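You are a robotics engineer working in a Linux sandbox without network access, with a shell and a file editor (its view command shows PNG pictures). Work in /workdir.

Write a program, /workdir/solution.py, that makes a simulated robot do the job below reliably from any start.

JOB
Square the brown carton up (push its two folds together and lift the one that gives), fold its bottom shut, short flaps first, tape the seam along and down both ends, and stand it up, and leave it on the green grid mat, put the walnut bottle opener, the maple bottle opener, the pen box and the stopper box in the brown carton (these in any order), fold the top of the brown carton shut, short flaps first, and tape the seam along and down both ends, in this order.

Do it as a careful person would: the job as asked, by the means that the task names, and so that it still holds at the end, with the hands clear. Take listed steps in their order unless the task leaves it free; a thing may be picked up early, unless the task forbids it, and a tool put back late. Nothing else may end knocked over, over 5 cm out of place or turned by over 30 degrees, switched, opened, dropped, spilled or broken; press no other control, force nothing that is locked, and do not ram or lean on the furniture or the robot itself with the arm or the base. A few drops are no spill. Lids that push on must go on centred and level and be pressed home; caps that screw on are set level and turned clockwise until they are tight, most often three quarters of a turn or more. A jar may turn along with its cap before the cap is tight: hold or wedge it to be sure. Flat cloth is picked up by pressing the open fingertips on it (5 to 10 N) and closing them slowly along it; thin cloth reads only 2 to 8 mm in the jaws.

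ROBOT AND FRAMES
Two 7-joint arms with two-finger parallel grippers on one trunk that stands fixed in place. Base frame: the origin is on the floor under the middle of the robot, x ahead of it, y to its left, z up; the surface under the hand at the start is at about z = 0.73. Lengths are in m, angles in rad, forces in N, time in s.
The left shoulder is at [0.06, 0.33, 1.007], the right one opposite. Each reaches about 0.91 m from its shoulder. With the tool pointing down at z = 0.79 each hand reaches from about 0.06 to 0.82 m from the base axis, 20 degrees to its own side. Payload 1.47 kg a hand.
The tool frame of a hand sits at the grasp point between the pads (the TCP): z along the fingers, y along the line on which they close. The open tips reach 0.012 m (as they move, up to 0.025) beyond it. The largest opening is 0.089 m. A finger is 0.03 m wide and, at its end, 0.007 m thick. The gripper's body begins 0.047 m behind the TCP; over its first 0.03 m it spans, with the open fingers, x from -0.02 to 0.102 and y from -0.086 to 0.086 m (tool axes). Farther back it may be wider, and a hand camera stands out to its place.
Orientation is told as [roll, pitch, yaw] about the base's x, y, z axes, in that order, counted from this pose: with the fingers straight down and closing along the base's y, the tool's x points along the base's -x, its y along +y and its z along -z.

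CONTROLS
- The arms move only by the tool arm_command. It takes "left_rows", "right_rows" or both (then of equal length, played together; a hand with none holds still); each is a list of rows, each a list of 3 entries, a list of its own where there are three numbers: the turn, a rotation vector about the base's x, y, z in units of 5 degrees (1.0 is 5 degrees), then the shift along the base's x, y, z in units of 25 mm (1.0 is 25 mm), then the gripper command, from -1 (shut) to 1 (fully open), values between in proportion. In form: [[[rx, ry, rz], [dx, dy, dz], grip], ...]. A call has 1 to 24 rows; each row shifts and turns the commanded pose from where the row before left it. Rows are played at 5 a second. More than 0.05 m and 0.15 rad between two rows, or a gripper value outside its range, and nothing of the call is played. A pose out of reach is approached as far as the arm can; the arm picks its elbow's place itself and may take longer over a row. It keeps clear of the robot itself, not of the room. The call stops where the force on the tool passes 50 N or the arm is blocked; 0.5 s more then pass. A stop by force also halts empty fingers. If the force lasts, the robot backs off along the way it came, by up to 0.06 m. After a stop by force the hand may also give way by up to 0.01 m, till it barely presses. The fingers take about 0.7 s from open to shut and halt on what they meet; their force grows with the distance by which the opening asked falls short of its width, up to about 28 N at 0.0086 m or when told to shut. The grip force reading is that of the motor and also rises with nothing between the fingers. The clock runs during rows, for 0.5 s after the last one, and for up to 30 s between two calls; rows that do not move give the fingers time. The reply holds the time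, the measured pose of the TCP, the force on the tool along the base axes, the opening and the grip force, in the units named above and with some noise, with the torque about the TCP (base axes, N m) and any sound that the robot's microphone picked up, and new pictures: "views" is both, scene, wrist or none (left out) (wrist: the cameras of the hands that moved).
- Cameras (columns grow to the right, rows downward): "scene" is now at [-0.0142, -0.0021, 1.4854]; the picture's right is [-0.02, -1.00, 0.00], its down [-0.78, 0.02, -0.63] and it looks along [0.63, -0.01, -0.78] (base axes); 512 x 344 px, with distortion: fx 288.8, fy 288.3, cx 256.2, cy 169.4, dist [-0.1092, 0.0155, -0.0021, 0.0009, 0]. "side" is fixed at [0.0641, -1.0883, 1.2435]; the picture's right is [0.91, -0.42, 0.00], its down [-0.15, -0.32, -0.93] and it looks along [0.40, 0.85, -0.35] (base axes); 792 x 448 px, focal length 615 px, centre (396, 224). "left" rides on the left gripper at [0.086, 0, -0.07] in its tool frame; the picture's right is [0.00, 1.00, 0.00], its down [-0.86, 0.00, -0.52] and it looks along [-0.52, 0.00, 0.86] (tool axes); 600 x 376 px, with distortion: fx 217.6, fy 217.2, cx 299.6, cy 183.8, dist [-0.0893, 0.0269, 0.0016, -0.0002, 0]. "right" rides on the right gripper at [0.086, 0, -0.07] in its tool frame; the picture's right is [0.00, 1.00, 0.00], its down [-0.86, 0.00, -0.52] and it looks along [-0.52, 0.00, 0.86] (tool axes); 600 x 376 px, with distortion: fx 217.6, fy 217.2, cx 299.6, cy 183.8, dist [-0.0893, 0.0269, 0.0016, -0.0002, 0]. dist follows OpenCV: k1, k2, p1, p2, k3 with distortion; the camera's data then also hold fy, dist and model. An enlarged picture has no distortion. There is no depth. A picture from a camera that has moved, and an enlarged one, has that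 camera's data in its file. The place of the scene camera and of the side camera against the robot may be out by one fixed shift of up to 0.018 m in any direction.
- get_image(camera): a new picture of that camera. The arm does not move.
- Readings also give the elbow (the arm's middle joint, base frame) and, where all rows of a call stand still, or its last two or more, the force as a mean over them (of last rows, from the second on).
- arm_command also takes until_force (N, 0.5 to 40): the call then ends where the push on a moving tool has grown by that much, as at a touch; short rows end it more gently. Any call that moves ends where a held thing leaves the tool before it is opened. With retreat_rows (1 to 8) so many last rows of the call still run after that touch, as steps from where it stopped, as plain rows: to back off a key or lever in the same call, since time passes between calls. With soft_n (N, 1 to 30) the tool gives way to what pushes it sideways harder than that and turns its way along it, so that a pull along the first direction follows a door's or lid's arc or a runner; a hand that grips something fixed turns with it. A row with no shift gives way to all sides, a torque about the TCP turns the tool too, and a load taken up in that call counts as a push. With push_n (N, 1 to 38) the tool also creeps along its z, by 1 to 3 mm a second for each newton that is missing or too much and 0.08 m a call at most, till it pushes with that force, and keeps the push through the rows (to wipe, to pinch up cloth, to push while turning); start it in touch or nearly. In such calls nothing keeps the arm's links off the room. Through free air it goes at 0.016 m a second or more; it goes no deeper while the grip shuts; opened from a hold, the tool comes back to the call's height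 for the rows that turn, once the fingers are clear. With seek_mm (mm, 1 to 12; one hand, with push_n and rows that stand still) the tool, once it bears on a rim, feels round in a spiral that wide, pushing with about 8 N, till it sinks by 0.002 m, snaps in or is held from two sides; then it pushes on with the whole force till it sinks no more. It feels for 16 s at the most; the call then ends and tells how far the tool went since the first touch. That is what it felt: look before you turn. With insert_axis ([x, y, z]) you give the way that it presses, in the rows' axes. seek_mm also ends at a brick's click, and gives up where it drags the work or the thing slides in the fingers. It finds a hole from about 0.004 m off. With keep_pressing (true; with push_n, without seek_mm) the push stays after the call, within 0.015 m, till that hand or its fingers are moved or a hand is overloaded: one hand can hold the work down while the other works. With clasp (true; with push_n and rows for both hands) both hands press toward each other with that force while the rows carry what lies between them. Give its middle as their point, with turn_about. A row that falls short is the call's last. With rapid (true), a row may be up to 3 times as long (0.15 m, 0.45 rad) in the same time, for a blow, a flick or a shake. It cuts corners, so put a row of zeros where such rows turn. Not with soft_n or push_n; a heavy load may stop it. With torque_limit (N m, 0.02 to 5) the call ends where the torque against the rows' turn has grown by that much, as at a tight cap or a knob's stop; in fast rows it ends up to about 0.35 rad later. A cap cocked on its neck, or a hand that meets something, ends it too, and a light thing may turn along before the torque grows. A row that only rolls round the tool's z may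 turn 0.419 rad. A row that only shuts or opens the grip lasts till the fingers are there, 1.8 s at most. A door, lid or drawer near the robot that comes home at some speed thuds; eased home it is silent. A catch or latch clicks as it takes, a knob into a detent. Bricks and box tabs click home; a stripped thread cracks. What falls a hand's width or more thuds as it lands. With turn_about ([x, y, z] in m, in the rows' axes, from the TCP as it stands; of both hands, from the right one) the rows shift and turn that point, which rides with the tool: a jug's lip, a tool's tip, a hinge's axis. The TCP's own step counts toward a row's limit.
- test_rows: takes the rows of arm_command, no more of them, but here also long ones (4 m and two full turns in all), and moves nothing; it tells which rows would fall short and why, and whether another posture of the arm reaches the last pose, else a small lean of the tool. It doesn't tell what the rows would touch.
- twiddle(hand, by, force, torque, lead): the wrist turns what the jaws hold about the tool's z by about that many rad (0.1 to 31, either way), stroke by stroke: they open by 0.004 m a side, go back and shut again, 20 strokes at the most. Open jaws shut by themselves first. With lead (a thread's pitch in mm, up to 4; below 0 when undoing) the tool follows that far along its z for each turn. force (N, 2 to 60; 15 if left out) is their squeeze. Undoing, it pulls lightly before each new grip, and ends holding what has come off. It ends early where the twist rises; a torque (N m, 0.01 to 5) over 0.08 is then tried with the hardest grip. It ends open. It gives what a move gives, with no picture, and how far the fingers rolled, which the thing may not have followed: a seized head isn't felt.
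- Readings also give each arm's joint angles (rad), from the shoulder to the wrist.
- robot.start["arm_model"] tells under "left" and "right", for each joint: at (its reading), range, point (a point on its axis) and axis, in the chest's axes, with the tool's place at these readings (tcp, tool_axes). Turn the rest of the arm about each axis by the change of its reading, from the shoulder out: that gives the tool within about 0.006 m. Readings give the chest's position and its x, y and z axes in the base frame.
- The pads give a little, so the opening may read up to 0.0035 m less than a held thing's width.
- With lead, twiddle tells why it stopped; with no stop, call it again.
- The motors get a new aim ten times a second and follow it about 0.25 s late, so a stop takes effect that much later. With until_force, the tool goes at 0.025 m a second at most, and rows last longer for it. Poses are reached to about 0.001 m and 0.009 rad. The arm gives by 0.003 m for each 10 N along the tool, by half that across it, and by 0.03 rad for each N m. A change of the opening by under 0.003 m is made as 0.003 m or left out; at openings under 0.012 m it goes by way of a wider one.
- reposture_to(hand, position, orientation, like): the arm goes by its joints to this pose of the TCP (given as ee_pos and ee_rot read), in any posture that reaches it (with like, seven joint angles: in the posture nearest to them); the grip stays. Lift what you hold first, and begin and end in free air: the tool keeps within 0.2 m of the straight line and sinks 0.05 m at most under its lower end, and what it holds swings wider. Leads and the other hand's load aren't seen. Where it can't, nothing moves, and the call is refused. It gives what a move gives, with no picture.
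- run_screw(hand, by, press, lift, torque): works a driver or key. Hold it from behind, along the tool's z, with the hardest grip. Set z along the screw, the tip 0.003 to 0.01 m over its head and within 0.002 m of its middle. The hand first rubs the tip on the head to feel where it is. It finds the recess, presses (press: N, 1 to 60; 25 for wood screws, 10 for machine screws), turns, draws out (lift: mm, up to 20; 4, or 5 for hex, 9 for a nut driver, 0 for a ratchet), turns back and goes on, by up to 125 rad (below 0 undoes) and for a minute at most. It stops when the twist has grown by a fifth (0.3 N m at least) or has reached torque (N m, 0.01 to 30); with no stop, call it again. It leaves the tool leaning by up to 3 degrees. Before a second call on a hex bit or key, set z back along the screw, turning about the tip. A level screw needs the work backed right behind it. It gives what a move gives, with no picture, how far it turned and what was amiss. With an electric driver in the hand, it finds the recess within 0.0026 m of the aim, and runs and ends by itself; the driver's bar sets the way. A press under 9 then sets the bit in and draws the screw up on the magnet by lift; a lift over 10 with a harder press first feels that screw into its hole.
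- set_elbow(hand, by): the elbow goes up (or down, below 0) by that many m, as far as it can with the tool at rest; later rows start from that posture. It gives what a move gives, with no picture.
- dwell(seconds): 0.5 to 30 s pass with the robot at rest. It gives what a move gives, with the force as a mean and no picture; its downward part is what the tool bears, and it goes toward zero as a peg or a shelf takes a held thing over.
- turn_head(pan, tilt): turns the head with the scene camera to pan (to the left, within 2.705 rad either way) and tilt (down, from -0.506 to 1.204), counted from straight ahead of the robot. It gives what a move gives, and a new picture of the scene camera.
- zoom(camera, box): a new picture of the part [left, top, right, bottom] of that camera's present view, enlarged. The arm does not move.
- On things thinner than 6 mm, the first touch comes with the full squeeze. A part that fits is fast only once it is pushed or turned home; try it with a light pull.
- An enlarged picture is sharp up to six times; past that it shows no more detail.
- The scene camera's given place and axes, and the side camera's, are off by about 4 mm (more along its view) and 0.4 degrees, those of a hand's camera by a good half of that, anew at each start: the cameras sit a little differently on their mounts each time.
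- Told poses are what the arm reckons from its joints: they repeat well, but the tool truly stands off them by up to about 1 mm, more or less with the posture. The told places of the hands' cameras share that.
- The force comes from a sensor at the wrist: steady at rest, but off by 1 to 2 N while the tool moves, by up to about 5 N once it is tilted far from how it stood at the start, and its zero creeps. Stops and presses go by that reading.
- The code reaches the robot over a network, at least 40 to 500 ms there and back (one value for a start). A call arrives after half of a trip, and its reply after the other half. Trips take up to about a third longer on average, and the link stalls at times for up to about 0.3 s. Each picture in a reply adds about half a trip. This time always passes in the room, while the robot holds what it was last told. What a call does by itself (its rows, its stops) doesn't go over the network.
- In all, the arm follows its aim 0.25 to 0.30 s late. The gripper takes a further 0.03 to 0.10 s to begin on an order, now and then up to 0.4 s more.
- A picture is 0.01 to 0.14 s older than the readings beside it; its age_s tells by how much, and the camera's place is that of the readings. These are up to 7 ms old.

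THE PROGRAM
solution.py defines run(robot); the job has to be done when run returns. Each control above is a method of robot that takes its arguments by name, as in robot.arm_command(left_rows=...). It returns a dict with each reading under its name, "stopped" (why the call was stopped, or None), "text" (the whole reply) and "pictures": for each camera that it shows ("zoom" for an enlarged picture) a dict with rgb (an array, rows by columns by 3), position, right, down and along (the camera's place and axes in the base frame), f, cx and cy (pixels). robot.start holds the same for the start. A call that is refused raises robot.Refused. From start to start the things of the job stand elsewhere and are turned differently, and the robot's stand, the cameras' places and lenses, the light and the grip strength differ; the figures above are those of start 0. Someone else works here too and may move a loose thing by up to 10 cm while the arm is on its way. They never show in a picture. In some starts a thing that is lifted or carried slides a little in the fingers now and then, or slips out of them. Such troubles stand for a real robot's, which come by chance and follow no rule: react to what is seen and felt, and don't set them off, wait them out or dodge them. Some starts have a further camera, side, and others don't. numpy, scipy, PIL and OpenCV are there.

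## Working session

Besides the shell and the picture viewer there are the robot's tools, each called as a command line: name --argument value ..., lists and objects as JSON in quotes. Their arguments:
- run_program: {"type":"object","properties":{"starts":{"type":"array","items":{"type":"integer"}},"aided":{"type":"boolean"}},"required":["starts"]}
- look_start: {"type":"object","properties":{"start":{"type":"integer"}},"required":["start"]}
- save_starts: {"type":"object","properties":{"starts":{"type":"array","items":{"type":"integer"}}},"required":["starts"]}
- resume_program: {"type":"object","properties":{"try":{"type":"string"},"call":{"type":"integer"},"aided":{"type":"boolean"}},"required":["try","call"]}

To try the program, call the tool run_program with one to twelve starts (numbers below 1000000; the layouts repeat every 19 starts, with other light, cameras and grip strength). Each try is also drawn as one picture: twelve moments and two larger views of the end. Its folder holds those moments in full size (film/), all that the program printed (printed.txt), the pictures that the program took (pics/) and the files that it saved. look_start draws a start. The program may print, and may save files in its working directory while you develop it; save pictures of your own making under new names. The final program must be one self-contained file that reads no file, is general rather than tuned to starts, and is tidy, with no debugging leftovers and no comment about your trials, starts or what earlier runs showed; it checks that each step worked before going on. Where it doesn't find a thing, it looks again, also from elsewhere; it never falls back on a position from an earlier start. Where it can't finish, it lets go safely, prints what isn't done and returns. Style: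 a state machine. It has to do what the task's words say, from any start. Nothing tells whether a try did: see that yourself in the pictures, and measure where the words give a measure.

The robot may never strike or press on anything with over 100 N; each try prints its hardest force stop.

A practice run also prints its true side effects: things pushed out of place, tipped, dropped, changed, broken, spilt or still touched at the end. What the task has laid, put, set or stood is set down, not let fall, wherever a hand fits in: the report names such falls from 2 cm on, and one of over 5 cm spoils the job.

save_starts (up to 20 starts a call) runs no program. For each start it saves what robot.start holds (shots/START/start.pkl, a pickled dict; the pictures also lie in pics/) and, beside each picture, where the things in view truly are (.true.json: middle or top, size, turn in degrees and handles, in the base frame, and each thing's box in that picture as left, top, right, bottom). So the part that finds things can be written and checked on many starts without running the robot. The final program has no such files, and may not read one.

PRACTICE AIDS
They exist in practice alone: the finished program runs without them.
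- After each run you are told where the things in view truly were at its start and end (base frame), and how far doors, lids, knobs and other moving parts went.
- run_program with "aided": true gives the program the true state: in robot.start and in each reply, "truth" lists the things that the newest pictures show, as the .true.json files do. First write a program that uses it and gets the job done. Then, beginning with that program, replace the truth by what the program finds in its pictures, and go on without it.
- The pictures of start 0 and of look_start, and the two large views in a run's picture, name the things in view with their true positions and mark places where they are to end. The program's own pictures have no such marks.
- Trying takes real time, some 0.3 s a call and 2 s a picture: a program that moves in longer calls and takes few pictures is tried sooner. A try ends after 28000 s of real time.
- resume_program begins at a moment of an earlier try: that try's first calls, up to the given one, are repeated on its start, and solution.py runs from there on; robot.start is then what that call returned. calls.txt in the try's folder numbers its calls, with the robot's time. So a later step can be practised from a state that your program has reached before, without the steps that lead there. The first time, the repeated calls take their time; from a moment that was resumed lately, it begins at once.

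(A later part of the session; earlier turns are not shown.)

run_program --starts '[176,177,178,179,180,181,182,183,184,185,186,187]' --aided true

```text
start 176: the program ran to its end; ended at 832 s after 356 calls; force stops 0; side effects: none; picture: runs/091_start176/film.png
truly, at the start (base frame, m): brown carton middle [0.538, -0.135, 0.732], turned -90.0 degrees; green grid mat top [0.538, -0.21, 0.73], turned -90.0 degrees; walnut bottle opener middle [0.45, 0.056, 0.741], turned 98.0 degrees; brown carton inside top [0.496, -0.135, 0.808], turned -90.0 degrees; maple bottle opener middle [0.453, 0.193, 0.741], turned -171.0 degrees; pen box middle [0.637, 0.089, 0.743], turned -74.0 degrees; stopper box middle [0.71, 0.175, 0.749], turned 7.0 degrees; brown carton back wall middle [0.538, -0.285, 0.741], turned to 178.0 degrees (shut 90.0, open 0.0); brown carton back top flap middle [0.624, -0.285, 0.741], turned to 0.0 degrees (shut 90.0, open 0.0); brown carton back bottom flap middle [0.452, -0.285, 0.741], turned to 0.0 degrees (shut 90.0, open 0.0); brown carton right bottom flap middle [0.456, -0.32, 0.734], turned to -0.0 degrees (shut 90.0, open 0.0); brown carton front top flap middle [0.624, -0.135, 0.732], turned to 0.0 degrees (shut 90.0, open 0.0); brown carton left wall middle [0.538, -0.1, 0.738], turned to 2.0 degrees (shut 90.0, open 0.0); brown carton front bottom flap middle [0.452, -0.135, 0.732], turned to 0.0 degrees (shut 90.0, open 0.0); brown carton left top flap middle [0.62, -0.1, 0.738], turned to 0.0 degrees (shut 90.0, open 0.0); brown carton left bottom flap middle [0.456, -0.1, 0.738], turned to 0.0 degrees (shut 90.0, open 0.0)
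truly, at the end (base frame, m): brown carton middle [0.607, -0.132, 0.78], turned -75.0 degrees; green grid mat top [0.538, -0.21, 0.73], turned -90.0 degrees; walnut bottle opener middle [0.529, -0.189, 0.77], turned 17.0 degrees; brown carton inside top [0.533, -0.151, 0.738], turned -75.0 degrees; maple bottle opener middle [0.531, -0.191, 0.748], turned -156.0 degrees; pen box middle [0.524, -0.175, 0.793], turned -158.0 degrees; stopper box middle [0.551, -0.093, 0.756], turned -68.0 degrees; red tape gun middle [0.561, -0.523, 0.759], turned 5.0 degrees; catcher bottom middle [0.588, 0.627, 0.762], turned -90.0 degrees
truly, parts that move: brown carton back wall turns from 90 (shut) to 0 (open) degrees: 178 at the start, 45.7 to 178 on the way, 90.2 at the end; brown carton back top flap turns from 90 (shut) to 0 (open) degrees: 0 at the start, -1.8 to 90.3 on the way, 90.2 at the end; brown carton back bottom flap turns from 90 (shut) to 0 (open) degrees: 0 at the start, -13.6 to 90.3 on the way, 90 at the end; brown carton right bottom flap turns from 90 (shut) to 0 (open) degrees: -0 at the start, -0.6 to 90.8 on the way, 89.7 at the end; brown carton front top flap turns from 90 (shut) to 0 (open) degrees: 0 at the start, -1.5 to 90.3 on the way, 90.2 at the end; brown carton left wall turns from 90 (shut) to 0 (open) degrees: 2 at the start, 2 to 134.3 on the way, 89.8 at the end; brown carton front bottom flap turns from 90 (shut) to 0 (open) degrees: 0 at the start, 0 to 90.3 on the way, 90 at the end; brown carton left top flap turns from 90 (shut) to 0 (open) degrees: 0 at the start, -1.4 to 91.3 on the way, 89.9 at the end
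0:survey 11:find_things 16:make_room 17:square 39:upend 49:overfold 57:short_flaps 66:long_flaps 74:shut 79:take_gun 87:lift_gun 92:first_end 111:seam 117:last_end 122:down_end 127:leave_seam 132:put_gun 142:check_tape 150:turn_over 166:seek_good 173:pick 180:stow 192:pick 199:stow 212:pick 216:pick 223:stow 235:pick 242:stow 255:short_flaps 264:long_flaps 272:shut 277:take_gun 285:lift_gun 290:first_end 311:seam 320:last_end 325:down_end 331:leave_seam 336:put_gun 346:check_tape 354:finish !! The job is done.
real 1245

start 177: the program ran to its end; ended at 950 s after 420 calls; force stops 0; side effects: none; picture: runs/091_start177/film.png
truly, at the start (base frame, m): brown carton middle [0.548, -0.13, 0.732], turned -67.0 degrees; green grid mat top [0.538, -0.21, 0.73], turned -90.0 degrees; walnut bottle opener middle [0.474, 0.089, 0.741], turned -154.0 degrees; brown carton inside top [0.509, -0.147, 0.808], turned -67.0 degrees; maple bottle opener middle [0.463, 0.24, 0.741], turned 170.0 degrees; pen box middle [0.575, 0.112, 0.743], turned -167.0 degrees; stopper box middle [0.829, 0.031, 0.749], turned -12.0 degrees; brown carton back bottom flap middle [0.526, -0.302, 0.741], turned to 0.0 degrees (shut 90.0, open 0.0); brown carton right bottom flap middle [0.544, -0.333, 0.734], turned to -0.0 degrees (shut 90.0, open 0.0); brown carton back wall middle [0.606, -0.268, 0.741], turned to 178.0 degrees (shut 90.0, open 0.0); brown carton front bottom flap middle [0.468, -0.164, 0.732], turned to 0.0 degrees (shut 90.0, open 0.0); brown carton left bottom flap middle [0.458, -0.13, 0.738], turned to 0.0 degrees (shut 90.0, open 0.0); brown carton left wall middle [0.534, -0.098, 0.738], turned to 2.0 degrees (shut 90.0, open 0.0); brown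 carton back top flap middle [0.686, -0.235, 0.741], turned to 0.0 degrees (shut 90.0, open 0.0); red tape gun middle [0.538, -0.48, 0.759], turned -4.0 degrees; brown carton front top flap middle [0.628, -0.097, 0.732], turned to 0.0 degrees (shut 90.0, open 0.0)
truly, at the end (base frame, m): brown carton middle [0.622, -0.135, 0.78], turned -78.0 degrees; green grid mat top [0.538, -0.21, 0.73], turned -90.0 degrees; walnut bottle opener middle [0.545, -0.195, 0.77], turned -162.0 degrees; brown carton inside top [0.547, -0.151, 0.738], turned -78.0 degrees; maple bottle opener middle [0.546, -0.198, 0.748], turned -158.0 degrees; pen box middle [0.539, -0.178, 0.794], turned -161.0 degrees; stopper box middle [0.568, -0.095, 0.756], turned -71.0 degrees; red tape gun middle [0.548, -0.48, 0.759], turned -4.0 degrees; catcher bottom middle [0.588, 0.627, 0.762], turned -90.0 degrees; notched catcher side middle [0.588, 0.675, 0.766], turned -90.0 degrees
truly, parts that move: brown carton back bottom flap turns from 90 (shut) to 0 (open) degrees: 0 at the start, -12.1 to 90.3 on the way, 90 at the end; brown carton right bottom flap turns from 90 (shut) to 0 (open) degrees: -0 at the start, -0 to 92.2 on the way, 89.7 at the end; brown carton back wall turns from 90 (shut) to 0 (open) degrees: 178 at the start, 45 to 178 on the way, 90.1 at the end; brown carton front bottom flap turns from 90 (shut) to 0 (open) degrees: 0 at the start, 0 to 90.3 on the way, 90 at the end; brown carton left bottom flap turns from 90 (shut) to 0 (open) degrees: 0 at the start, 0 to 91.7 on the way, 89.7 at the end; brown carton left wall turns from 90 (shut) to 0 (open) degrees: 2 at the start, 2 to 135 on the way, 89.9 at the end; brown carton back top flap turns from 90 (shut)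 to 0 (open) degrees: 0 at the start, -1.6 to 90.3 on the way, 90.2 at the end; brown carton front top flap turns from 90 (shut) to 0 (open) degrees: 0 at the start, -1.5 to 90.3 on the way, 90.2 at the end
0:survey 11:find_things 16:make_room 17:square 36:upend 45:overfold 53:short_flaps 62:long_flaps 70:shut 75:take_gun 83:lift_gun 88:first_end !! first_end: the tape gun slipped out of the right hand
90:leave_seam 92:review_gun 96:take_gun !! take_gun: a hand met something on its way
103:review_gun 107:take_gun 116:put_gun 124:take_gun 132:lift_gun 137:first_end 164:seam 171:last_end 176:down_end 183:leave_seam 188:put_gun 198:check_tape 206:turn_over 222:seek_good 229:pick 236:stow 250:pick 257:fetch 264:pick 271:stow 284:pick 291:stow 303:pick 310:stow 323:short_flaps 332:long_flaps 340:shut 345:take_gun 353:lift_gun 358:first_end 375:seam 385:last_end 389:down_end 395:leave_seam 400:put_gun 410:check_tape 418:finish !! The job is done.
real 1466

start 178: the program ran to its end; ended at 1170 s after 545 calls; force stops 0; side effects: none; picture: runs/091_start178/film.png
truly, at the start (base frame, m): brown carton middle [0.656, -0.108, 0.732], turned -74.0 degrees; green grid mat top [0.638, -0.11, 0.73], turned -90.0 degrees; walnut bottle opener middle [0.553, 0.14, 0.741], turned -100.0 degrees; brown carton inside top [0.616, -0.119, 0.808], turned -74.0 degrees; maple bottle opener middle [0.493, 0.262, 0.741], turned -4.0 degrees; pen box middle [0.696, 0.325, 0.743], turned -122.0 degrees; stopper box middle [0.732, 0.174, 0.749], turned -133.0 degrees; brown carton left bottom flap middle [0.567, -0.097, 0.738], turned to 0.0 degrees (shut 90.0, open 0.0); brown carton front bottom flap middle [0.573, -0.132, 0.732], turned to 0.0 degrees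 (shut 90.0, open 0.0); brown carton left wall middle [0.646, -0.074, 0.738], turned to 2.0 degrees (shut 90.0, open 0.0); brown carton back bottom flap middle [0.615, -0.276, 0.741], turned to 0.0 degrees (shut 90.0, open 0.0); brown carton right bottom flap middle [0.629, -0.308, 0.734], turned to -0.0 degrees (shut 90.0, open 0.0); brown carton back wall middle [0.698, -0.251, 0.741], turned to 178.0 degrees (shut 90.0, open 0.0); brown carton left top flap middle [0.726, -0.051, 0.738], turned to 0.0 degrees (shut 90.0, open 0.0); brown carton front top flap middle [0.739, -0.083, 0.732], turned to 0.0 degrees (shut 90.0, open 0.0)
truly, at the end (base frame, m): brown carton middle [0.674, -0.124, 0.78], turned -77.0 degrees; green grid mat top [0.638, -0.11, 0.73], turned -90.0 degrees; walnut bottle opener middle [0.514, 0.072, 0.741], turned -101.0 degrees; brown carton inside top [0.599, -0.142, 0.738], turned -77.0 degrees; maple bottle opener middle [0.599, -0.182, 0.748], turned 16.0 degrees; pen box middle [0.696, 0.325, 0.743], turned -122.0 degrees; stopper box middle [0.619, -0.085, 0.756], turned -69.0 degrees
truly, parts that move: brown carton left bottom flap turns from 90 (shut) to 0 (open) degrees: 0 at the start, -0.6 to 92.4 on the way, 89.7 at the end; brown carton front bottom flap turns from 90 (shut) to 0 (open) degrees: 0 at the start, 0 to 90.3 on the way, 90 at the end; brown carton left wall turns from 90 (shut) to 0 (open) degrees: 2 at the start, 2 to 134.4 on the way, 89.7 at the end; brown carton back bottom flap turns from 90 (shut) to 0 (open) degrees: 0 at the start, -14.4 to 90.3 on the way, 90 at the end; brown carton right bottom flap turns from 90 (shut) to 0 (open) degrees: -0 at the start, -0.5 to 92.7 on the way, 89.7 at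 the end; brown carton back wall turns from 90 (shut) to 0 (open) degrees: 178 at the start, 45.6 to 178 on the way, 90.3 at the end; brown carton left top flap turns from 90 (shut) to 0 (open) degrees: 0 at the start, -1.3 to 0 on the way, -1.1 at the end; brown carton front top flap turns from 90 (shut) to 0 (open) degrees: 0 at the start, -1.6 to 1.2 on the way, -1.5 at the end
0:survey 11:find_things 16:make_room 26:make_room 27:square 46:upend 56:overfold 65:short_flaps 74:long_flaps 82:shut 87:take_gun 95:lift_gun 102:first_end 120:seam 127:last_end 133:down_end 139:leave_seam 144:put_gun 154:check_tape 162:turn_over 178:seek_good 185:pick 192:stow 204:pick 211:stow 224:pick !! pick: the walnut bottle opener slipped out of the left hand
232:review_goods 232:review_carton 237:seek_good 244:pick !! pick: a hand met something on its way
250:review_goods 250:review_carton 255:seek_good 262:pick !! pick: the walnut bottle opener was not found
270:review_goods 270:review_carton 275:seek_good 282:pick !! pick: the walnut bottle opener was not found
290:review_goods 290:review_carton 295:seek_good 302:pick !! pick: the walnut bottle opener was not found
310:review_goods 310:review_carton 315:seek_good 322:pick !! pick: the walnut bottle opener was not found
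330:review_goods 330:review_carton 335:seek_good 342:pick !! pick: the walnut bottle opener was not found
350:review_goods 350:review_carton 355:seek_good 362:pick !! pick: the walnut bottle opener was not found
370:review_goods 370:review_carton 375:seek_good 382:pick !! pick: the walnut bottle opener was not found
390:review_goods 390:review_carton 395:seek_good 402:pick !! pick: the walnut bottle opener was not found
410:review_goods 410:review_carton 415:seek_good 422:pick !! pick: the walnut bottle opener was not found
430:review_goods 430:review_carton 435:seek_good 442:pick !! pick: the walnut bottle opener was not found
450:review_goods 450:review_carton 455:seek_good 462:pick !! pick: the walnut bottle opener was not found
470:review_goods 470:review_carton 475:seek_good 482:pick !! pick: the walnut bottle opener was not found
490:review_goods 490:review_carton 495:seek_good 502:pick !! pick: the walnut bottle opener was not found
510:review_goods 510:review_carton 515:seek_good 522:pick !! pick: the walnut bottle opener was not found
530:review_goods 530:review_carton 535:seek_good 542:pick 542:give_up !! Not done: put the walnut bottle opener in; put the pen box in; fold and tape its top
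real 1482

start 179: the program ran to its end; ended at 898 s after 388 calls; force stops 0; side effects: none; picture: runs/091_start179/film.png
truly, at the start (base frame, m): brown carton middle [0.506, -0.077, 0.732], turned -78.0 degrees; green grid mat top [0.588, -0.16, 0.73], turned -90.0 degrees; walnut bottle opener middle [0.638, 0.102, 0.741], turned -171.0 degrees; brown carton inside top [0.465, -0.086, 0.808], turned -78.0 degrees; maple bottle opener middle [0.474, 0.156, 0.741], turned -179.0 degrees; pen box middle [0.723, 0.275, 0.743], turned -102.0 degrees; stopper box middle [0.577, 0.287, 0.749], turned -58.0 degrees; brown carton back bottom flap middle [0.454, -0.242, 0.741], turned to 0.0 degrees (shut 90.0, open 0.0); brown carton back wall middle [0.538, -0.223, 0.741], turned to 178.0 degrees (shut 90.0, open 0.0); brown carton right bottom flap middle [0.465, -0.276, 0.734], turned to -0.0 degrees (shut 90.0, open 0.0); brown carton right wall middle [0.546, -0.258, 0.734], turned to 2.0 degrees (shut 90.0, open 0.0); brown carton front bottom flap middle [0.422, -0.096, 0.732], turned to 0.0 degrees (shut 90.0, open 0.0); brown carton left bottom flap middle [0.418, -0.061, 0.738], turned to 0.0 degrees (shut 90.0, open 0.0); brown carton back top flap middle [0.623, -0.205, 0.741], turned to 0.0 degrees (shut 90.0, open 0.0); brown carton left wall middle [0.498, -0.043, 0.738], turned to 2.0 degrees (shut 90.0, open 0.0); brown carton right top flap middle [0.626, -0.24, 0.734], turned to -0.0 degrees (shut 90.0, open 0.0)
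truly, at the end (base frame, m): brown carton middle [0.618, -0.135, 0.78], turned -78.0 degrees; green grid mat top [0.588, -0.16, 0.73], turned -90.0 degrees; walnut bottle opener middle [0.54, -0.191, 0.77], turned -160.0 degrees; brown carton inside top [0.543, -0.151, 0.738], turned -78.0 degrees; maple bottle opener middle [0.541, -0.195, 0.748], turned -160.0 degrees; pen box middle [0.535, -0.178, 0.794], turned -162.0 degrees; stopper box middle [0.566, -0.094, 0.756], turned -71.0 degrees
truly, parts that move: brown carton back bottom flap turns from 90 (shut) to 0 (open) degrees: 0 at the start, -13.7 to 90.3 on the way, 90 at the end; brown carton back wall turns from 90 (shut) to 0 (open) degrees: 178 at the start, 45.9 to 178 on the way, 90.2 at the end; brown carton right bottom flap turns from 90 (shut) to 0 (open) degrees: -0 at the start, -0.4 to 90 on the way, 89.7 at the end; brown carton right wall turns from 90 (shut) to 0 (open) degrees: 2 at the start, 2 to 134.1 on the way, 89.8 at the end; brown carton front bottom flap turns from 90 (shut) to 0 (open) degrees: 0 at the start, 0 to 90.3 on the way, 90 at the end; brown carton left bottom flap turns from 90 (shut) to 0 (open) degrees: 0 at the start, -0.3 to 90.4 on the way, 89.7 at the end; brown carton back top flap turns from 90 (shut) to 0 (open) degrees: 0 at the start, -1.8 to 90.3 on the way, 90.2 at the end; brown carton left wall turns from 90 (shut) to 0 (open) degrees: 2 at the start, 2 to 134.1 on the way, 89.8 at the end
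0:survey 11:find_things 16:make_room 17:square 36:upend 46:overfold 54:short_flaps 63:long_flaps 71:shut 76:take_gun 84:lift_gun !! lift_gun: the tape gun slipped out of the right hand
87:review_gun 91:take_gun 100:put_gun 108:take_gun 116:lift_gun 121:first_end 144:seam 150:last_end 155:down_end 160:leave_seam 165:put_gun 175:check_tape 183:turn_over 199:seek_good 206:pick 213:stow 225:pick 232:stow 245:pick 255:stow 267:pick 274:stow 287:short_flaps 296:long_flaps 304:shut 309:take_gun 317:lift_gun 322:first_end 342:seam 351:last_end 356:down_end 362:leave_seam 368:put_gun 378:check_tape 386:finish !! The job is done.
real 1353

start 180: the program ran to its end; ended at 911 s after 400 calls; force stops 0; side effects: none; picture: runs/091_start180/film.png
truly, at the start (base frame, m): brown carton middle [0.545, -0.201, 0.732], turned -94.0 degrees; green grid mat top [0.538, -0.26, 0.73], turned -90.0 degrees; walnut bottle opener middle [0.472, 0.018, 0.741], turned -94.0 degrees; brown carton inside top [0.503, -0.198, 0.808], turned -94.0 degrees; maple bottle opener middle [0.509, 0.13, 0.741], turned -18.0 degrees; pen box middle [0.616, 0.041, 0.743], turned 180.0 degrees; stopper box middle [0.7, 0.08, 0.749], turned -99.0 degrees; brown carton left bottom flap middle [0.466, -0.16, 0.738], turned to 0.0 degrees (shut 90.0, open 0.0); brown carton back bottom flap middle [0.448, -0.344, 0.741], turned to 0.0 degrees (shut 90.0, open 0.0); brown carton left wall middle [0.548, -0.166, 0.738], turned to 2.0 degrees (shut 90.0, open 0.0); brown carton right bottom flap middle [0.449, -0.379, 0.734], turned to -0.0 degrees (shut 90.0, open 0.0); brown carton front bottom flap middle [0.459, -0.194, 0.732], turned to 0.0 degrees (shut 90.0, open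 0.0); brown carton back wall middle [0.534, -0.351, 0.741], turned to 178.0 degrees (shut 90.0, open 0.0); brown carton right wall middle [0.531, -0.386, 0.734], turned to 2.0 degrees (shut 90.0, open 0.0); brown carton left top flap middle [0.63, -0.173, 0.738], turned to 0.0 degrees (shut 90.0, open 0.0); brown carton back top flap middle [0.62, -0.357, 0.741], turned to 0.0 degrees (shut 90.0, open 0.0)
truly, at the end (base frame, m): brown carton middle [0.615, -0.164, 0.78], turned -78.0 degrees; green grid mat top [0.538, -0.26, 0.73], turned -90.0 degrees; walnut bottle opener middle [0.535, -0.216, 0.77], turned -160.0 degrees; brown carton inside top [0.54, -0.18, 0.738], turned -78.0 degrees; maple bottle opener middle [0.538, -0.221, 0.748], turned 22.0 degrees; pen box middle [0.529, -0.203, 0.793], turned -161.0 degrees; stopper box middle [0.557, -0.122, 0.756], turned 109.0 degrees; red tape gun middle [0.559, -0.56, 0.759], turned 0.0 degrees; catcher bottom middle [0.588, 0.577, 0.762], turned -90.0 degrees; notched catcher side middle [0.588, 0.625, 0.766], turned -90.0 degrees; notched catcher side middle [0.588, 0.673, 0.766], turned -90.0 degrees
truly, parts that move: brown carton left bottom flap turns from 90 (shut) to 0 (open) degrees: 0 at the start, -0.4 to 90.7 on the way, 89.7 at the end; brown carton back bottom flap turns from 90 (shut) to 0 (open) degrees: 0 at the start, -14.4 to 90.3 on the way, 90 at the end; brown carton left wall turns from 90 (shut) to 0 (open) degrees: 2 at the start, 2 to 135 on the way, 89.7 at the end; brown carton right bottom flap turns from 90 (shut) to 0 (open) degrees: -0 at the start, -0.5 to 90.8 on the way, 89.7 at the end; brown carton front bottom flap turns from 90 (shut) to 0 (open) degrees: 0 at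 the start, 0 to 90.3 on the way, 90 at the end; brown carton back wall turns from 90 (shut) to 0 (open) degrees: 178 at the start, 45 to 178 on the way, 90.3 at the end; brown carton right wall turns from 90 (shut) to 0 (open) degrees: 2 at the start, 2 to 135 on the way, 89.7 at the end; brown carton left top flap turns from 90 (shut) to 0 (open) degrees: 0 at the start, -1.4 to 90.7 on the way, 89.9 at the end
0:survey 11:find_things 16:make_room 25:make_room 26:square 45:upend 54:overfold 63:short_flaps 72:long_flaps 80:shut 85:take_gun 93:lift_gun 98:first_end 117:seam 123:last_end 128:down_end 134:leave_seam 139:put_gun 149:check_tape 157:turn_over 173:seek_good 180:pick 187:stow 199:pick 206:stow 219:pick 226:stow !! stow: the walnut bottle opener slipped out of the left hand
234:review_goods 234:review_carton 239:seek_good 246:pick 253:stow 265:pick 272:stow 285:short_flaps 294:long_flaps 302:shut 306:take_gun 314:lift_gun 319:first_end 340:seam 348:last_end 353:down_end 359:leave_seam 365:put_gun !! put_gun: the tape gun slipped out of the right hand
368:review_gun 372:take_gun 381:put_gun 390:check_tape 398:finish !! The job is done.
real 1342

start 181: the program ran to its end; ended at 985 s after 364 calls; force stops 0; side effects: none; picture: runs/091_start181/film.png
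truly, at the start (base frame, m): brown carton middle [0.488, 0.015, 0.732], turned -90.0 degrees; green grid mat top [0.488, -0.06, 0.73], turned -90.0 degrees; walnut bottle opener middle [0.431, 0.193, 0.741], turned 74.0 degrees; brown carton inside top [0.446, 0.015, 0.808], turned -90.0 degrees; maple bottle opener middle [0.408, 0.33, 0.741], turned 25.0 degrees; pen box middle [0.553, 0.255, 0.743], turned -180.0 degrees; stopper box middle [0.658, 0.238, 0.749], turned -25.0 degrees; brown carton back top flap middle [0.574, -0.135, 0.741], turned to 0.0 degrees (shut 90.0, open 0.0); brown carton back wall middle [0.488, -0.135, 0.741], turned to 178.0 degrees (shut 90.0, open 0.0); brown carton front top flap middle [0.574, 0.015, 0.732], turned to 0.0 degrees (shut 90.0, open 0.0); brown carton left top flap middle [0.57, 0.05, 0.738], turned to 0.0 degrees (shut 90.0, open 0.0); brown carton left wall middle [0.488, 0.05, 0.738], turned to 2.0 degrees (shut 90.0, open 0.0); brown carton back bottom flap middle [0.402, -0.135, 0.741], turned to 0.0 degrees (shut 90.0, open 0.0); brown carton front bottom flap middle [0.402, 0.015, 0.732], turned to 0.0 degrees (shut 90.0, open 0.0); brown carton left bottom flap middle [0.406, 0.05, 0.738], turned to 0.0 degrees (shut 90.0, open 0.0); catcher bottom middle [0.538, 0.777, 0.762], turned -90.0 degrees
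truly, at the end (base frame, m): brown carton middle [0.593, -0.085, 0.78], turned -79.0 degrees; green grid mat top [0.488, -0.06, 0.73], turned -90.0 degrees; walnut bottle opener middle [0.515, -0.138, 0.77], turned 15.0 degrees; brown carton inside top [0.518, -0.1, 0.738], turned -79.0 degrees; maple bottle opener middle [0.516, -0.142, 0.748], turned 20.0 degrees; pen box middle [0.508, -0.121, 0.793], turned -161.0 degrees; stopper box middle [0.543, -0.041, 0.756], turned -73.0 degrees; red tape gun middle [0.51, -0.373, 0.759], turned 6.0 degrees
truly, parts that move: brown carton back top flap turns from 90 (shut) to 0 (open) degrees: 0 at the start, -2.1 to 90.3 on the way, 90.3 at the end; brown carton back wall turns from 90 (shut) to 0 (open) degrees: 178 at the start, 46 to 178 on the way, 90.3 at the end; brown carton front top flap turns from 90 (shut) to 0 (open) degrees: 0 at the start, -1.5 to 90.3 on the way, 90.3 at the end; brown carton left top flap turns from 90 (shut) to 0 (open) degrees: 0 at the start, -1.3 to 91.4 on the way, 89.9 at the end; brown carton left wall turns from 90 (shut) to 0 (open) degrees: 2 at the start, 2 to 134 on the way, 89.7 at the end; brown carton back bottom flap turns from 90 (shut) to 0 (open) degrees: 0 at the start, -14.6 to 90.3 on the way, 90 at the end; brown carton front bottom flap turns from 90 (shut) to 0 (open) degrees: 0 at the start, 0 to 90.3 on the way, 90 at the end; brown carton left bottom flap turns from 90 (shut) to 0 (open) degrees: 0 at the start, -0.1 to 92.3 on the way, 89.7 at the end
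0:survey 12:find_things 17:make_room 25:make_room 26:square 45:upend 55:overfold 64:short_flaps 73:long_flaps 81:shut 85:take_gun 93:lift_gun 98:first_end 118:seam 126:last_end 131:down_end 137:leave_seam 143:put_gun 153:check_tape 161:turn_over 177:seek_good 184:pick 191:stow 203:pick 210:stow 223:pick 230:stow 244:pick 251:stow 264:short_flaps 273:long_flaps 281:shut 285:take_gun 293:lift_gun 298:first_end 318:seam 326:last_end 331:down_end 338:leave_seam 344:put_gun 354:check_tape 362:finish !! The job is done.
real 1353

start 182: the program ran to its end; ended at 1762 s after 660 calls; force stops 0; side effects: none; picture: runs/091_start182/film.png
truly, at the start (base frame, m): brown carton middle [0.538, 0.015, 0.732], turned -90.0 degrees; green grid mat top [0.538, -0.06, 0.73], turned -90.0 degrees; walnut bottle opener middle [0.473, 0.205, 0.741], turned -90.0 degrees; brown carton inside top [0.496, 0.015, 0.808], turned -90.0 degrees; maple bottle opener middle [0.619, 0.257, 0.741], turned -126.0 degrees; pen box middle [0.458, 0.369, 0.743], turned -96.0 degrees; stopper box middle [0.756, 0.285, 0.749], turned -48.0 degrees; brown carton back bottom flap middle [0.452, -0.135, 0.741], turned to 0.0 degrees (shut 90.0, open 0.0); brown carton back wall middle [0.538, -0.135, 0.741], turned to 178.0 degrees (shut 90.0, open 0.0); brown carton front bottom flap middle [0.452, 0.015, 0.732], turned to 0.0 degrees (shut 90.0, open 0.0); brown carton left bottom flap middle [0.456, 0.05, 0.738], turned to 0.0 degrees (shut 90.0, open 0.0); brown carton left wall middle [0.538, 0.05, 0.738], turned to 2.0 degrees (shut 90.0, open 0.0); brown carton back top flap middle [0.624, -0.135, 0.741], turned to 0.0 degrees (shut 90.0, open 0.0); brown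 carton front top flap middle [0.624, 0.015, 0.732], turned to 0.0 degrees (shut 90.0, open 0.0); brown carton left top flap middle [0.62, 0.05, 0.738], turned to 0.0 degrees (shut 90.0, open 0.0); red tape gun middle [0.562, -0.373, 0.759], turned 5.0 degrees
truly, at the end (base frame, m): brown carton middle [0.623, -0.081, 0.78], turned -77.0 degrees; green grid mat top [0.538, -0.06, 0.73], turned -90.0 degrees; walnut bottle opener middle [0.547, -0.139, 0.77], turned -160.0 degrees; brown carton inside top [0.548, -0.098, 0.738], turned -77.0 degrees; maple bottle opener middle [0.548, -0.141, 0.748], turned -159.0 degrees; pen box middle [0.541, -0.123, 0.794], turned -159.0 degrees; stopper box middle [0.567, -0.04, 0.756], turned 109.0 degrees
truly, parts that move: brown carton back bottom flap turns from 90 (shut) to 0 (open) degrees: 0 at the start, -14.7 to 90.3 on the way, 90 at the end; brown carton back wall turns from 90 (shut) to 0 (open) degrees: 178 at the start, 45.8 to 178 on the way, 90.1 at the end; brown carton front bottom flap turns from 90 (shut) to 0 (open) degrees: 0 at the start, 0 to 90.3 on the way, 90 at the end; brown carton left bottom flap turns from 90 (shut) to 0 (open) degrees: 0 at the start, -0.2 to 91.6 on the way, 89.7 at the end; brown carton left wall turns from 90 (shut) to 0 (open) degrees: 2 at the start, 2 to 134.2 on the way, 89.9 at the end; brown carton back top flap turns from 90 (shut) to 0 (open) degrees: 0 at the start, -1.5 to 90.3 on the way, 90.2 at the end; brown carton front top flap turns from 90 (shut) to 0 (open) degrees: 0 at the start, -1.5 to 90.3 on the way, 90.2 at the end; brown carton left top flap turns from 90 (shut) to 0 (open) degrees: 0 at the start, -1.2 to 90.7 on the way, 89.9 at the end
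0:survey 12:find_things 17:make_room 18:square 37:upend 47:overfold 56:short_flaps 65:long_flaps 73:shut 78:take_gun 86:lift_gun !! lift_gun: the tape gun slipped out of the right hand
89:review_gun 93:take_gun 102:put_gun 110:take_gun 118:lift_gun 123:first_end !! first_end: the tape gun slipped out of the right hand
125:leave_seam 127:review_gun 135:take_gun !! take_gun: the right hand did not get hold of the tape gun
147:review_gun 155:take_gun 162:topple_gun 164:review_gun 173:take_gun 180:flip_gun 189:review_gun 193:take_gun 202:put_gun 210:take_gun 218:lift_gun 223:first_end !! first_end: the tape gun slipped out of the right hand
233:leave_seam 235:review_gun 243:take_gun 250:topple_gun 252:review_gun 261:take_gun 268:flip_gun 277:review_gun 281:take_gun 290:put_gun 298:take_gun 306:lift_gun !! lift_gun: the tape gun slipped out of the right hand
309:review_gun 313:take_gun 322:put_gun 330:take_gun 338:lift_gun 343:first_end 368:seam 376:last_end 381:down_end 386:leave_seam 391:put_gun 401:check_tape 409:turn_over 427:seek_good 434:pick !! pick: a hand met something on its way
440:review_goods 440:review_carton 445:seek_good 452:pick 459:stow 471:pick 478:stow 491:pick 495:pick 502:stow 516:pick 523:stow 536:short_flaps 545:long_flaps 553:shut 557:take_gun 565:lift_gun 570:first_end !! first_end: the tape gun has turned in the fingers
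573:leave_seam 575:put_gun 584:take_gun 592:lift_gun 597:first_end 614:seam 623:last_end 628:down_end 634:leave_seam 640:put_gun 650:check_tape 658:finish !! The job is done.
real 2475

start 183: the program ran to its end; ended at 952 s after 382 calls; force stops 0; side effects: none; picture: runs/091_start183/film.png
truly, at the start (base frame, m): brown carton middle [0.538, -0.185, 0.732], turned -90.0 degrees; green grid mat top [0.538, -0.26, 0.73], turned -90.0 degrees; walnut bottle opener middle [0.473, 0.005, 0.741], turned -90.0 degrees; brown carton inside top [0.496, -0.185, 0.808], turned -90.0 degrees; maple bottle opener middle [0.477, 0.143, 0.741], turned 144.0 degrees; pen box middle [0.603, 0.055, 0.743], turned -180.0 degrees; stopper box middle [0.738, 0.028, 0.749], turned -173.0 degrees; brown carton back bottom flap middle [0.452, -0.335, 0.741], turned to 0.0 degrees (shut 90.0, open 0.0); brown carton right bottom flap middle [0.456, -0.37, 0.734], turned to -0.0 degrees (shut 90.0, open 0.0); brown carton back wall middle [0.538, -0.335, 0.741], turned to 178.0 degrees (shut 90.0, open 0.0); brown carton right wall middle [0.538, -0.37, 0.734], turned to 2.0 degrees (shut 90.0, open 0.0); brown carton front bottom flap middle [0.452, -0.185, 0.732], turned to 0.0 degrees (shut 90.0, open 0.0); brown carton left bottom flap middle [0.456, -0.15, 0.738], turned to 0.0 degrees (shut 90.0, open 0.0); brown carton back top flap middle [0.624, -0.335, 0.741], turned to 0.0 degrees (shut 90.0, open 0.0); brown carton left wall middle [0.538, -0.15, 0.738], turned to 2.0 degrees (shut 90.0, open 0.0); brown carton right top flap middle [0.62, -0.37, 0.734], turned to -0.0 degrees (shut 90.0, open 0.0)
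truly, at the end (base frame, m): brown carton middle [0.617, -0.153, 0.78], turned -77.0 degrees; green grid mat top [0.538, -0.26, 0.73], turned -90.0 degrees; walnut bottle opener middle [0.54, -0.214, 0.77], turned -161.0 degrees; brown carton inside top [0.542, -0.17, 0.738], turned -77.0 degrees; maple bottle opener middle [0.542, -0.215, 0.748], turned 22.0 degrees; pen box middle [0.534, -0.196, 0.794], turned -160.0 degrees; stopper box middle [0.559, -0.114, 0.756], turned 110.0 degrees; red tape gun middle [0.563, -0.574, 0.759], turned 5.0 degrees; catcher bottom middle [0.588, 0.577, 0.762], turned -90.0 degrees; notched catcher side middle [0.588, 0.625, 0.766], turned -90.0 degrees; notched catcher side middle [0.588, 0.673, 0.766], turned -90.0 degrees
truly, parts that move: brown carton back bottom flap turns from 90 (shut) to 0 (open) degrees: 0 at the start, -15.1 to 90.3 on the way, 90 at the end; brown carton right bottom flap turns from 90 (shut) to 0 (open) degrees: -0 at the start, -0.3 to 90.9 on the way, 89.7 at the end; brown carton back wall turns from 90 (shut) to 0 (open) degrees: 178 at the start, 45 to 178 on the way, 90.2 at the end; brown carton right wall turns from 90 (shut) to 0 (open) degrees: 2 at the start, 2 to 135 on the way, 89.8 at the end; brown carton front bottom flap turns from 90 (shut) to 0 (open) degrees: 0 at the start, 0 to 90.3 on the way, 90 at the end; brown carton left bottom flap turns from 90 (shut) to 0 (open) degrees: 0 at the start, -0.3 to 90.9 on the way, 89.7 at the end; brown carton back top flap turns from 90 (shut) to 0 (open) degrees: 0 at the start, -2.4 to 90.3 on the way, 90.2 at the end; brown carton left wall turns from 90 (shut) to 0 (open) degrees: 2 at the start, 2 to 135 on the way, 89.8 at the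 end
0:survey 11:find_things 16:make_room 17:square 36:upend 45:overfold 54:short_flaps 63:long_flaps 71:shut 76:take_gun 84:lift_gun 89:first_end 108:seam 116:last_end 121:down_end 126:leave_seam 131:put_gun !! put_gun: the tape gun slipped out of the right hand
134:review_gun 138:take_gun 147:put_gun 156:check_tape 164:turn_over 180:seek_good 187:pick 194:stow 206:pick 213:fetch 219:pick 226:stow 239:pick 246:stow 264:pick 271:stow 284:short_flaps 293:long_flaps 301:shut 306:take_gun 314:lift_gun 319:first_end 339:seam 347:last_end 352:down_end 357:leave_seam 362:put_gun 372:check_tape 380:finish !! The job is done.
real 1318

start 184: the program ran to its end; ended at 989 s after 375 calls; force stops 0; side effects: none; picture: runs/091_start184/film.png
truly, at the start (base frame, m): brown carton middle [0.569, -0.078, 0.732], turned -110.0 degrees; green grid mat top [0.588, -0.11, 0.73], turned -90.0 degrees; walnut bottle opener middle [0.505, 0.165, 0.741], turned -121.0 degrees; brown carton inside top [0.529, -0.064, 0.808], turned -110.0 degrees; maple bottle opener middle [0.491, 0.307, 0.741], turned 119.0 degrees; pen box middle [0.669, 0.28, 0.743], turned -5.0 degrees; stopper box middle [0.789, 0.199, 0.749], turned 59.0 degrees; brown carton back bottom flap middle [0.436, -0.19, 0.741], turned to 0.0 degrees (shut 90.0, open 0.0); brown carton right bottom flap middle [0.428, -0.224, 0.734], turned to -0.0 degrees (shut 90.0, open 0.0); brown carton back wall middle [0.518, -0.219, 0.741], turned to 178.0 degrees (shut 90.0, open 0.0); brown carton front bottom flap middle [0.488, -0.049, 0.732], turned to 0.0 degrees (shut 90.0, open 0.0); brown carton left bottom flap middle [0.503, -0.017, 0.738], turned to 0.0 degrees (shut 90.0, open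 0.0); brown carton left wall middle [0.581, -0.045, 0.738], turned to 2.0 degrees (shut 90.0, open 0.0); brown carton back top flap middle [0.599, -0.248, 0.741], turned to 0.0 degrees (shut 90.0, open 0.0); brown carton front top flap middle [0.65, -0.108, 0.732], turned to 0.0 degrees (shut 90.0, open 0.0); brown carton left top flap middle [0.658, -0.073, 0.738], turned to 0.0 degrees (shut 90.0, open 0.0)
truly, at the end (base frame, m): brown carton middle [0.617, -0.133, 0.78], turned -78.0 degrees; green grid mat top [0.588, -0.11, 0.73], turned -90.0 degrees; walnut bottle opener middle [0.541, -0.192, 0.77], turned -160.0 degrees; brown carton inside top [0.542, -0.15, 0.738], turned -78.0 degrees; maple bottle opener middle [0.539, -0.196, 0.748], turned 19.0 degrees; pen box middle [0.536, -0.179, 0.794], turned -161.0 degrees; stopper box middle [0.561, -0.095, 0.756], turned -71.0 degrees
truly, parts that move: brown carton back bottom flap turns from 90 (shut) to 0 (open) degrees: 0 at the start, -13.1 to 90.3 on the way, 90 at the end; brown carton right bottom flap turns from 90 (shut) to 0 (open) degrees: -0 at the start, -0.4 to 91.2 on the way, 89.7 at the end; brown carton back wall turns from 90 (shut) to 0 (open) degrees: 178 at the start, 45 to 178 on the way, 90.2 at the end; brown carton front bottom flap turns from 90 (shut) to 0 (open) degrees: 0 at the start, 0 to 90.3 on the way, 90 at the end; brown carton left bottom flap turns from 90 (shut) to 0 (open) degrees: 0 at the start, -0.5 to 91.1 on the way, 89.7 at the end; brown carton left wall turns from 90 (shut) to 0 (open) degrees: 2 at the start, 2 to 135 on the way, 89.8 at the end; brown carton back top flap turns from 90 (shut) to 0 (open) degrees: 0 at the start, -1.9 to 90.3 on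 the way, 90.1 at the end; brown carton front top flap turns from 90 (shut) to 0 (open) degrees: 0 at the start, -1.6 to 90.3 on the way, 90.1 at the end
0:survey 11:find_things 16:make_room 17:square 36:upend 46:overfold 54:short_flaps 63:long_flaps 71:shut 76:take_gun 84:lift_gun 89:first_end 110:seam 116:last_end 121:down_end 128:leave_seam 134:put_gun 144:check_tape 152:turn_over 168:seek_good 175:pick 182:stow 199:pick 206:fetch 212:pick 219:stow 232:pick 239:stow 251:pick 258:stow 271:short_flaps 280:long_flaps 288:shut 292:take_gun 300:lift_gun 305:first_end 327:seam 337:last_end 342:down_end 349:leave_seam 355:put_gun 365:check_tape 373:finish !! The job is done.
real 1373

start 185: the program ran to its end; ended at 854 s after 361 calls; force stops 0; side effects: none; picture: runs/091_start185/film.png
truly, at the start (base frame, m): green grid mat top [0.538, -0.21, 0.73], turned -90.0 degrees; walnut bottle opener middle [0.539, 0.045, 0.741], turned -98.0 degrees; brown carton inside top [0.544, -0.156, 0.808], turned -87.0 degrees; maple bottle opener middle [0.526, 0.178, 0.741], turned 73.0 degrees; pen box middle [0.702, 0.049, 0.743], turned -106.0 degrees; stopper box middle [0.723, 0.208, 0.749], turned 49.0 degrees; catcher bottom middle [0.588, 0.627, 0.762], turned -90.0 degrees; notched catcher side middle [0.588, 0.675, 0.766], turned -90.0 degrees; notched catcher side middle [0.588, 0.723, 0.766], turned -90.0 degrees; panel rack middle [0.588, 0.675, 0.743], turned -90.0 degrees; brown carton left bottom flap middle [0.502, -0.123, 0.738], turned to 0.0 degrees (shut 90.0, open 0.0); brown carton front bottom flap middle [0.5, -0.158, 0.732], turned to 0.0 degrees (shut 90.0, open 0.0); brown carton back bottom flap middle [0.506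, -0.308, 0.741], turned to 0.0 degrees (shut 90.0, open 0.0); brown carton left wall middle [0.584, -0.119, 0.738], turned to 2.0 degrees (shut 90.0, open 0.0); brown carton right bottom flap middle [0.512, -0.343, 0.734], turned to -0.0 degrees (shut 90.0, open 0.0); brown carton back wall middle [0.592, -0.304, 0.741], turned to 178.0 degrees (shut 90.0, open 0.0)
truly, at the end (base frame, m): brown carton middle [0.619, -0.135, 0.78], turned -79.0 degrees; green grid mat top [0.538, -0.21, 0.73], turned -90.0 degrees; walnut bottle opener middle [0.541, -0.192, 0.77], turned -162.0 degrees; brown carton inside top [0.544, -0.149, 0.738], turned -79.0 degrees; maple bottle opener middle [0.541, -0.195, 0.748], turned 21.0 degrees; pen box middle [0.534, -0.177, 0.794], turned -162.0 degrees; stopper box middle [0.569, -0.093, 0.756], turned 107.0 degrees; red tape gun middle [0.573, -0.496, 0.759], turned 30.0 degrees; catcher bottom middle [0.588, 0.627, 0.762], turned -90.0 degrees
truly, parts that move: brown carton left bottom flap turns from 90 (shut) to 0 (open) degrees: 0 at the start, -0.1 to 91.6 on the way, 89.7 at the end; brown carton front bottom flap turns from 90 (shut) to 0 (open) degrees: 0 at the start, 0 to 90.3 on the way, 90 at the end; brown carton back bottom flap turns from 90 (shut) to 0 (open) degrees: 0 at the start, -14.2 to 90.3 on the way, 90 at the end; brown carton left wall turns from 90 (shut) to 0 (open) degrees: 2 at the start, 2 to 134.2 on the way, 89.6 at the end; brown carton right bottom flap turns from 90 (shut) to 0 (open) degrees: -0 at the start, -0.7 to 91.6 on the way, 89.7 at the end; brown carton back wall turns from 90 (shut) to 0 (open) degrees: 178 at the start, 45.8 to 178 on the way, 90.4 at the end; brown carton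 right wall turns from 90 (shut) to 0 (open) degrees: 2 at the start, 2 to 134.2 on the way, 89.6 at the end; brown carton back top flap turns from 90 (shut) to 0 (open) degrees: 0 at the start, -2 to 90.3 on the way, 90.2 at the end
0:survey 12:find_things 17:make_room 26:make_room 27:square 46:upend 55:overfold 63:short_flaps 72:long_flaps 80:shut 85:take_gun 93:lift_gun 98:first_end 120:seam 126:last_end 131:down_end 137:leave_seam 142:put_gun 152:check_tape 160:turn_over 176:seek_good 183:pick 190:stow 202:pick 209:stow 222:pick 229:stow 241:pick 248:stow 261:short_flaps 270:long_flaps 278:shut 282:take_gun 290:lift_gun 295:first_end 315:seam 325:last_end 330:down_end 336:leave_seam 341:put_gun 351:check_tape 359:finish !! The job is done.
real 1211

start 186: the program ran to its end; ended at 979 s after 365 calls; force stops 0; side effects: none; picture: runs/091_start186/film.png
truly, at the start (base frame, m): brown carton middle [0.588, -0.135, 0.732], turned -90.0 degrees; green grid mat top [0.588, -0.21, 0.73], turned -90.0 degrees; walnut bottle opener middle [0.578, 0.137, 0.741], turned -4.0 degrees; brown carton inside top [0.546, -0.135, 0.808], turned -90.0 degrees; maple bottle opener middle [0.493, 0.168, 0.741], turned -161.0 degrees; pen box middle [0.653, 0.105, 0.743], turned -180.0 degrees; stopper box middle [0.766, 0.155, 0.749], turned -45.0 degrees; brown carton back bottom flap middle [0.502, -0.285, 0.741], turned to 0.0 degrees (shut 90.0, open 0.0); brown carton right bottom flap middle [0.506, -0.32, 0.734], turned to -0.0 degrees (shut 90.0, open 0.0); brown carton back wall middle [0.588, -0.285, 0.741], turned to 178.0 degrees (shut 90.0, open 0.0); brown carton front bottom flap middle [0.502, -0.135, 0.732], turned to 0.0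 degrees (shut 90.0, open 0.0); brown carton left bottom flap middle [0.506, -0.1, 0.738], turned to 0.0 degrees (shut 90.0, open 0.0); brown carton back top flap middle [0.674, -0.285, 0.741], turned to 0.0 degrees (shut 90.0, open 0.0); brown carton left wall middle [0.588, -0.1, 0.738], turned to 2.0 degrees (shut 90.0, open 0.0); brown carton front top flap middle [0.674, -0.135, 0.732], turned to 0.0 degrees (shut 90.0, open 0.0); brown carton left top flap middle [0.67, -0.1, 0.738], turned to 0.0 degrees (shut 90.0, open 0.0)
truly, at the end (base frame, m): brown carton middle [0.609, -0.131, 0.78], turned -76.0 degrees; green grid mat top [0.588, -0.21, 0.73], turned -90.0 degrees; walnut bottle opener middle [0.535, -0.194, 0.77], turned 18.0 degrees; brown carton inside top [0.534, -0.149, 0.738], turned -76.0 degrees; maple bottle opener middle [0.534, -0.195, 0.748], turned -156.0 degrees; pen box middle [0.527, -0.182, 0.794], turned -160.0 degrees; stopper box middle [0.557, -0.095, 0.756], turned -70.0 degrees
truly, parts that move: brown carton back bottom flap turns from 90 (shut) to 0 (open) degrees: 0 at the start, -13.1 to 90.3 on the way, 90 at the end; brown carton right bottom flap turns from 90 (shut) to 0 (open) degrees: -0 at the start, -0 to 91 on the way, 89.7 at the end; brown carton back wall turns from 90 (shut) to 0 (open) degrees: 178 at the start, 45 to 178 on the way, 92.3 at the end; brown carton front bottom flap turns from 90 (shut) to 0 (open) degrees: 0 at the start, 0 to 90.3 on the way, 90 at the end; brown carton left bottom flap turns from 90 (shut) to 0 (open) degrees: 0 at the start, -0.5 to 90.9 on the way, 89.7 at the end; brown carton back top flap turns from 90 (shut) to 0 (open) degrees: 0 at the start, -2.4 to 90.3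 on the way, 90.2 at the end; brown carton left wall turns from 90 (shut) to 0 (open) degrees: 2 at the start, 2 to 135 on the way, 87.7 at the end; brown carton front top flap turns from 90 (shut) to 0 (open) degrees: 0 at the start, -1.4 to 90.3 on the way, 90.2 at the end
0:survey 11:find_things 16:make_room 17:square 36:upend 46:overfold 54:short_flaps 63:long_flaps 71:shut 76:take_gun 84:lift_gun 89:first_end 109:seam 115:last_end 120:down_end 125:leave_seam 130:put_gun 140:check_tape 148:turn_over 164:seek_good 171:pick 178:stow 190:pick 197:fetch 203:pick 210:stow 223:pick 233:stow 245:pick 252:stow 265:short_flaps 274:long_flaps 282:shut 287:take_gun 295:lift_gun 300:first_end 320:seam 329:last_end 334:down_end 340:leave_seam 345:put_gun 355:check_tape 363:finish !! The job is done.
real 1410

start 187: the program ran to its end; ended at 918 s after 376 calls; force stops 0; side effects: none; picture: runs/091_start187/film.png
truly, at the start (base frame, m): brown carton middle [0.514, -0.198, 0.732], turned -82.0 degrees; green grid mat top [0.538, -0.16, 0.73], turned -90.0 degrees; walnut bottle opener middle [0.45, 0.081, 0.741], turned -125.0 degrees; brown carton inside top [0.472, -0.203, 0.808], turned -82.0 degrees; maple bottle opener middle [0.536, 0.315, 0.741], turned 5.0 degrees; pen box middle [0.73, 0.128, 0.743], turned -8.0 degrees; stopper box middle [0.844, 0.06, 0.749], turned 179.0 degrees; brown carton back bottom flap middle [0.448, -0.357, 0.741], turned to 0.0 degrees (shut 90.0, open 0.0); brown carton back wall middle [0.533, -0.346, 0.741], turned to 178.0 degrees (shut 90.0, open 0.0); brown carton front bottom flap middle [0.428, -0.209, 0.732], turned to 0.0 degrees (shut 90.0, open 0.0); brown carton left bottom flap middle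 [0.427, -0.174, 0.738], turned to 0.0 degrees (shut 90.0, open 0.0); brown carton left wall middle [0.509, -0.163, 0.738], turned to 2.0 degrees (shut 90.0, open 0.0); brown carton back top flap middle [0.619, -0.335, 0.741], turned to 0.0 degrees (shut 90.0, open 0.0); brown carton front top flap middle [0.599, -0.186, 0.732], turned to 0.0 degrees (shut 90.0, open 0.0); brown carton left top flap middle [0.591, -0.152, 0.738], turned to 0.0 degrees (shut 90.0, open 0.0); red tape gun middle [0.558, -0.504, 0.759], turned -16.0 degrees
truly, at the end (base frame, m): brown carton middle [0.619, -0.136, 0.78], turned -81.0 degrees; green grid mat top [0.538, -0.16, 0.73], turned -90.0 degrees; walnut bottle opener middle [0.538, -0.187, 0.77], turned -164.0 degrees; brown carton inside top [0.543, -0.147, 0.738], turned -81.0 degrees; maple bottle opener middle [0.54, -0.19, 0.748], turned 18.0 degrees; pen box middle [0.534, -0.171, 0.793], turned 16.0 degrees; stopper box middle [0.565, -0.096, 0.756], turned 106.0 degrees; red tape gun middle [0.559, -0.506, 0.759], turned -16.0 degrees
truly, parts that move: brown carton back bottom flap turns from 90 (shut) to 0 (open) degrees: 0 at the start, -14.7 to 90.3 on the way, 90 at the end; brown carton back wall turns from 90 (shut) to 0 (open) degrees: 178 at the start, 45 to 178 on the way, 92.5 at the end; brown carton front bottom flap turns from 90 (shut) to 0 (open) degrees: 0 at the start, 0 to 90.3 on the way, 90 at the end; brown carton left bottom flap turns from 90 (shut) to 0 (open) degrees: 0 at the start, 0 to 91.2 on the way, 89.7 at the end; brown carton left wall turns from 90 (shut) to 0 (open) degrees: 2 at the start, 2 to 135 on the way, 87.5 at the end; brown carton back top flap turns from 90 (shut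) to 0 (open) degrees: 0 at the start, -1.7 to 90.3 on the way, 90.1 at the end; brown carton front top flap turns from 90 (shut) to 0 (open) degrees: 0 at the start, -1.7 to 90.3 on the way, 90.1 at the end; brown carton left top flap turns from 90 (shut) to 0 (open) degrees: 0 at the start, -1.4 to 91.9 on the way, 89.8 at the end
0:survey 11:find_things 16:make_room 25:make_room 26:square 45:upend 55:overfold 63:short_flaps 72:long_flaps 80:shut 84:take_gun 92:lift_gun 97:first_end 119:seam 125:last_end 130:down_end 135:leave_seam 141:put_gun 151:check_tape 159:turn_over 176:seek_good 183:pick 190:stow 202:pick 209:fetch 216:pick 223:stow 236:pick 243:stow 255:pick 262:stow 275:short_flaps 284:long_flaps 292:shut 297:take_gun 305:lift_gun 310:first_end 331:seam 341:last_end 346:down_end 351:leave_seam 356:put_gun 366:check_tape 374:finish !! The job is done.
real 1352
```

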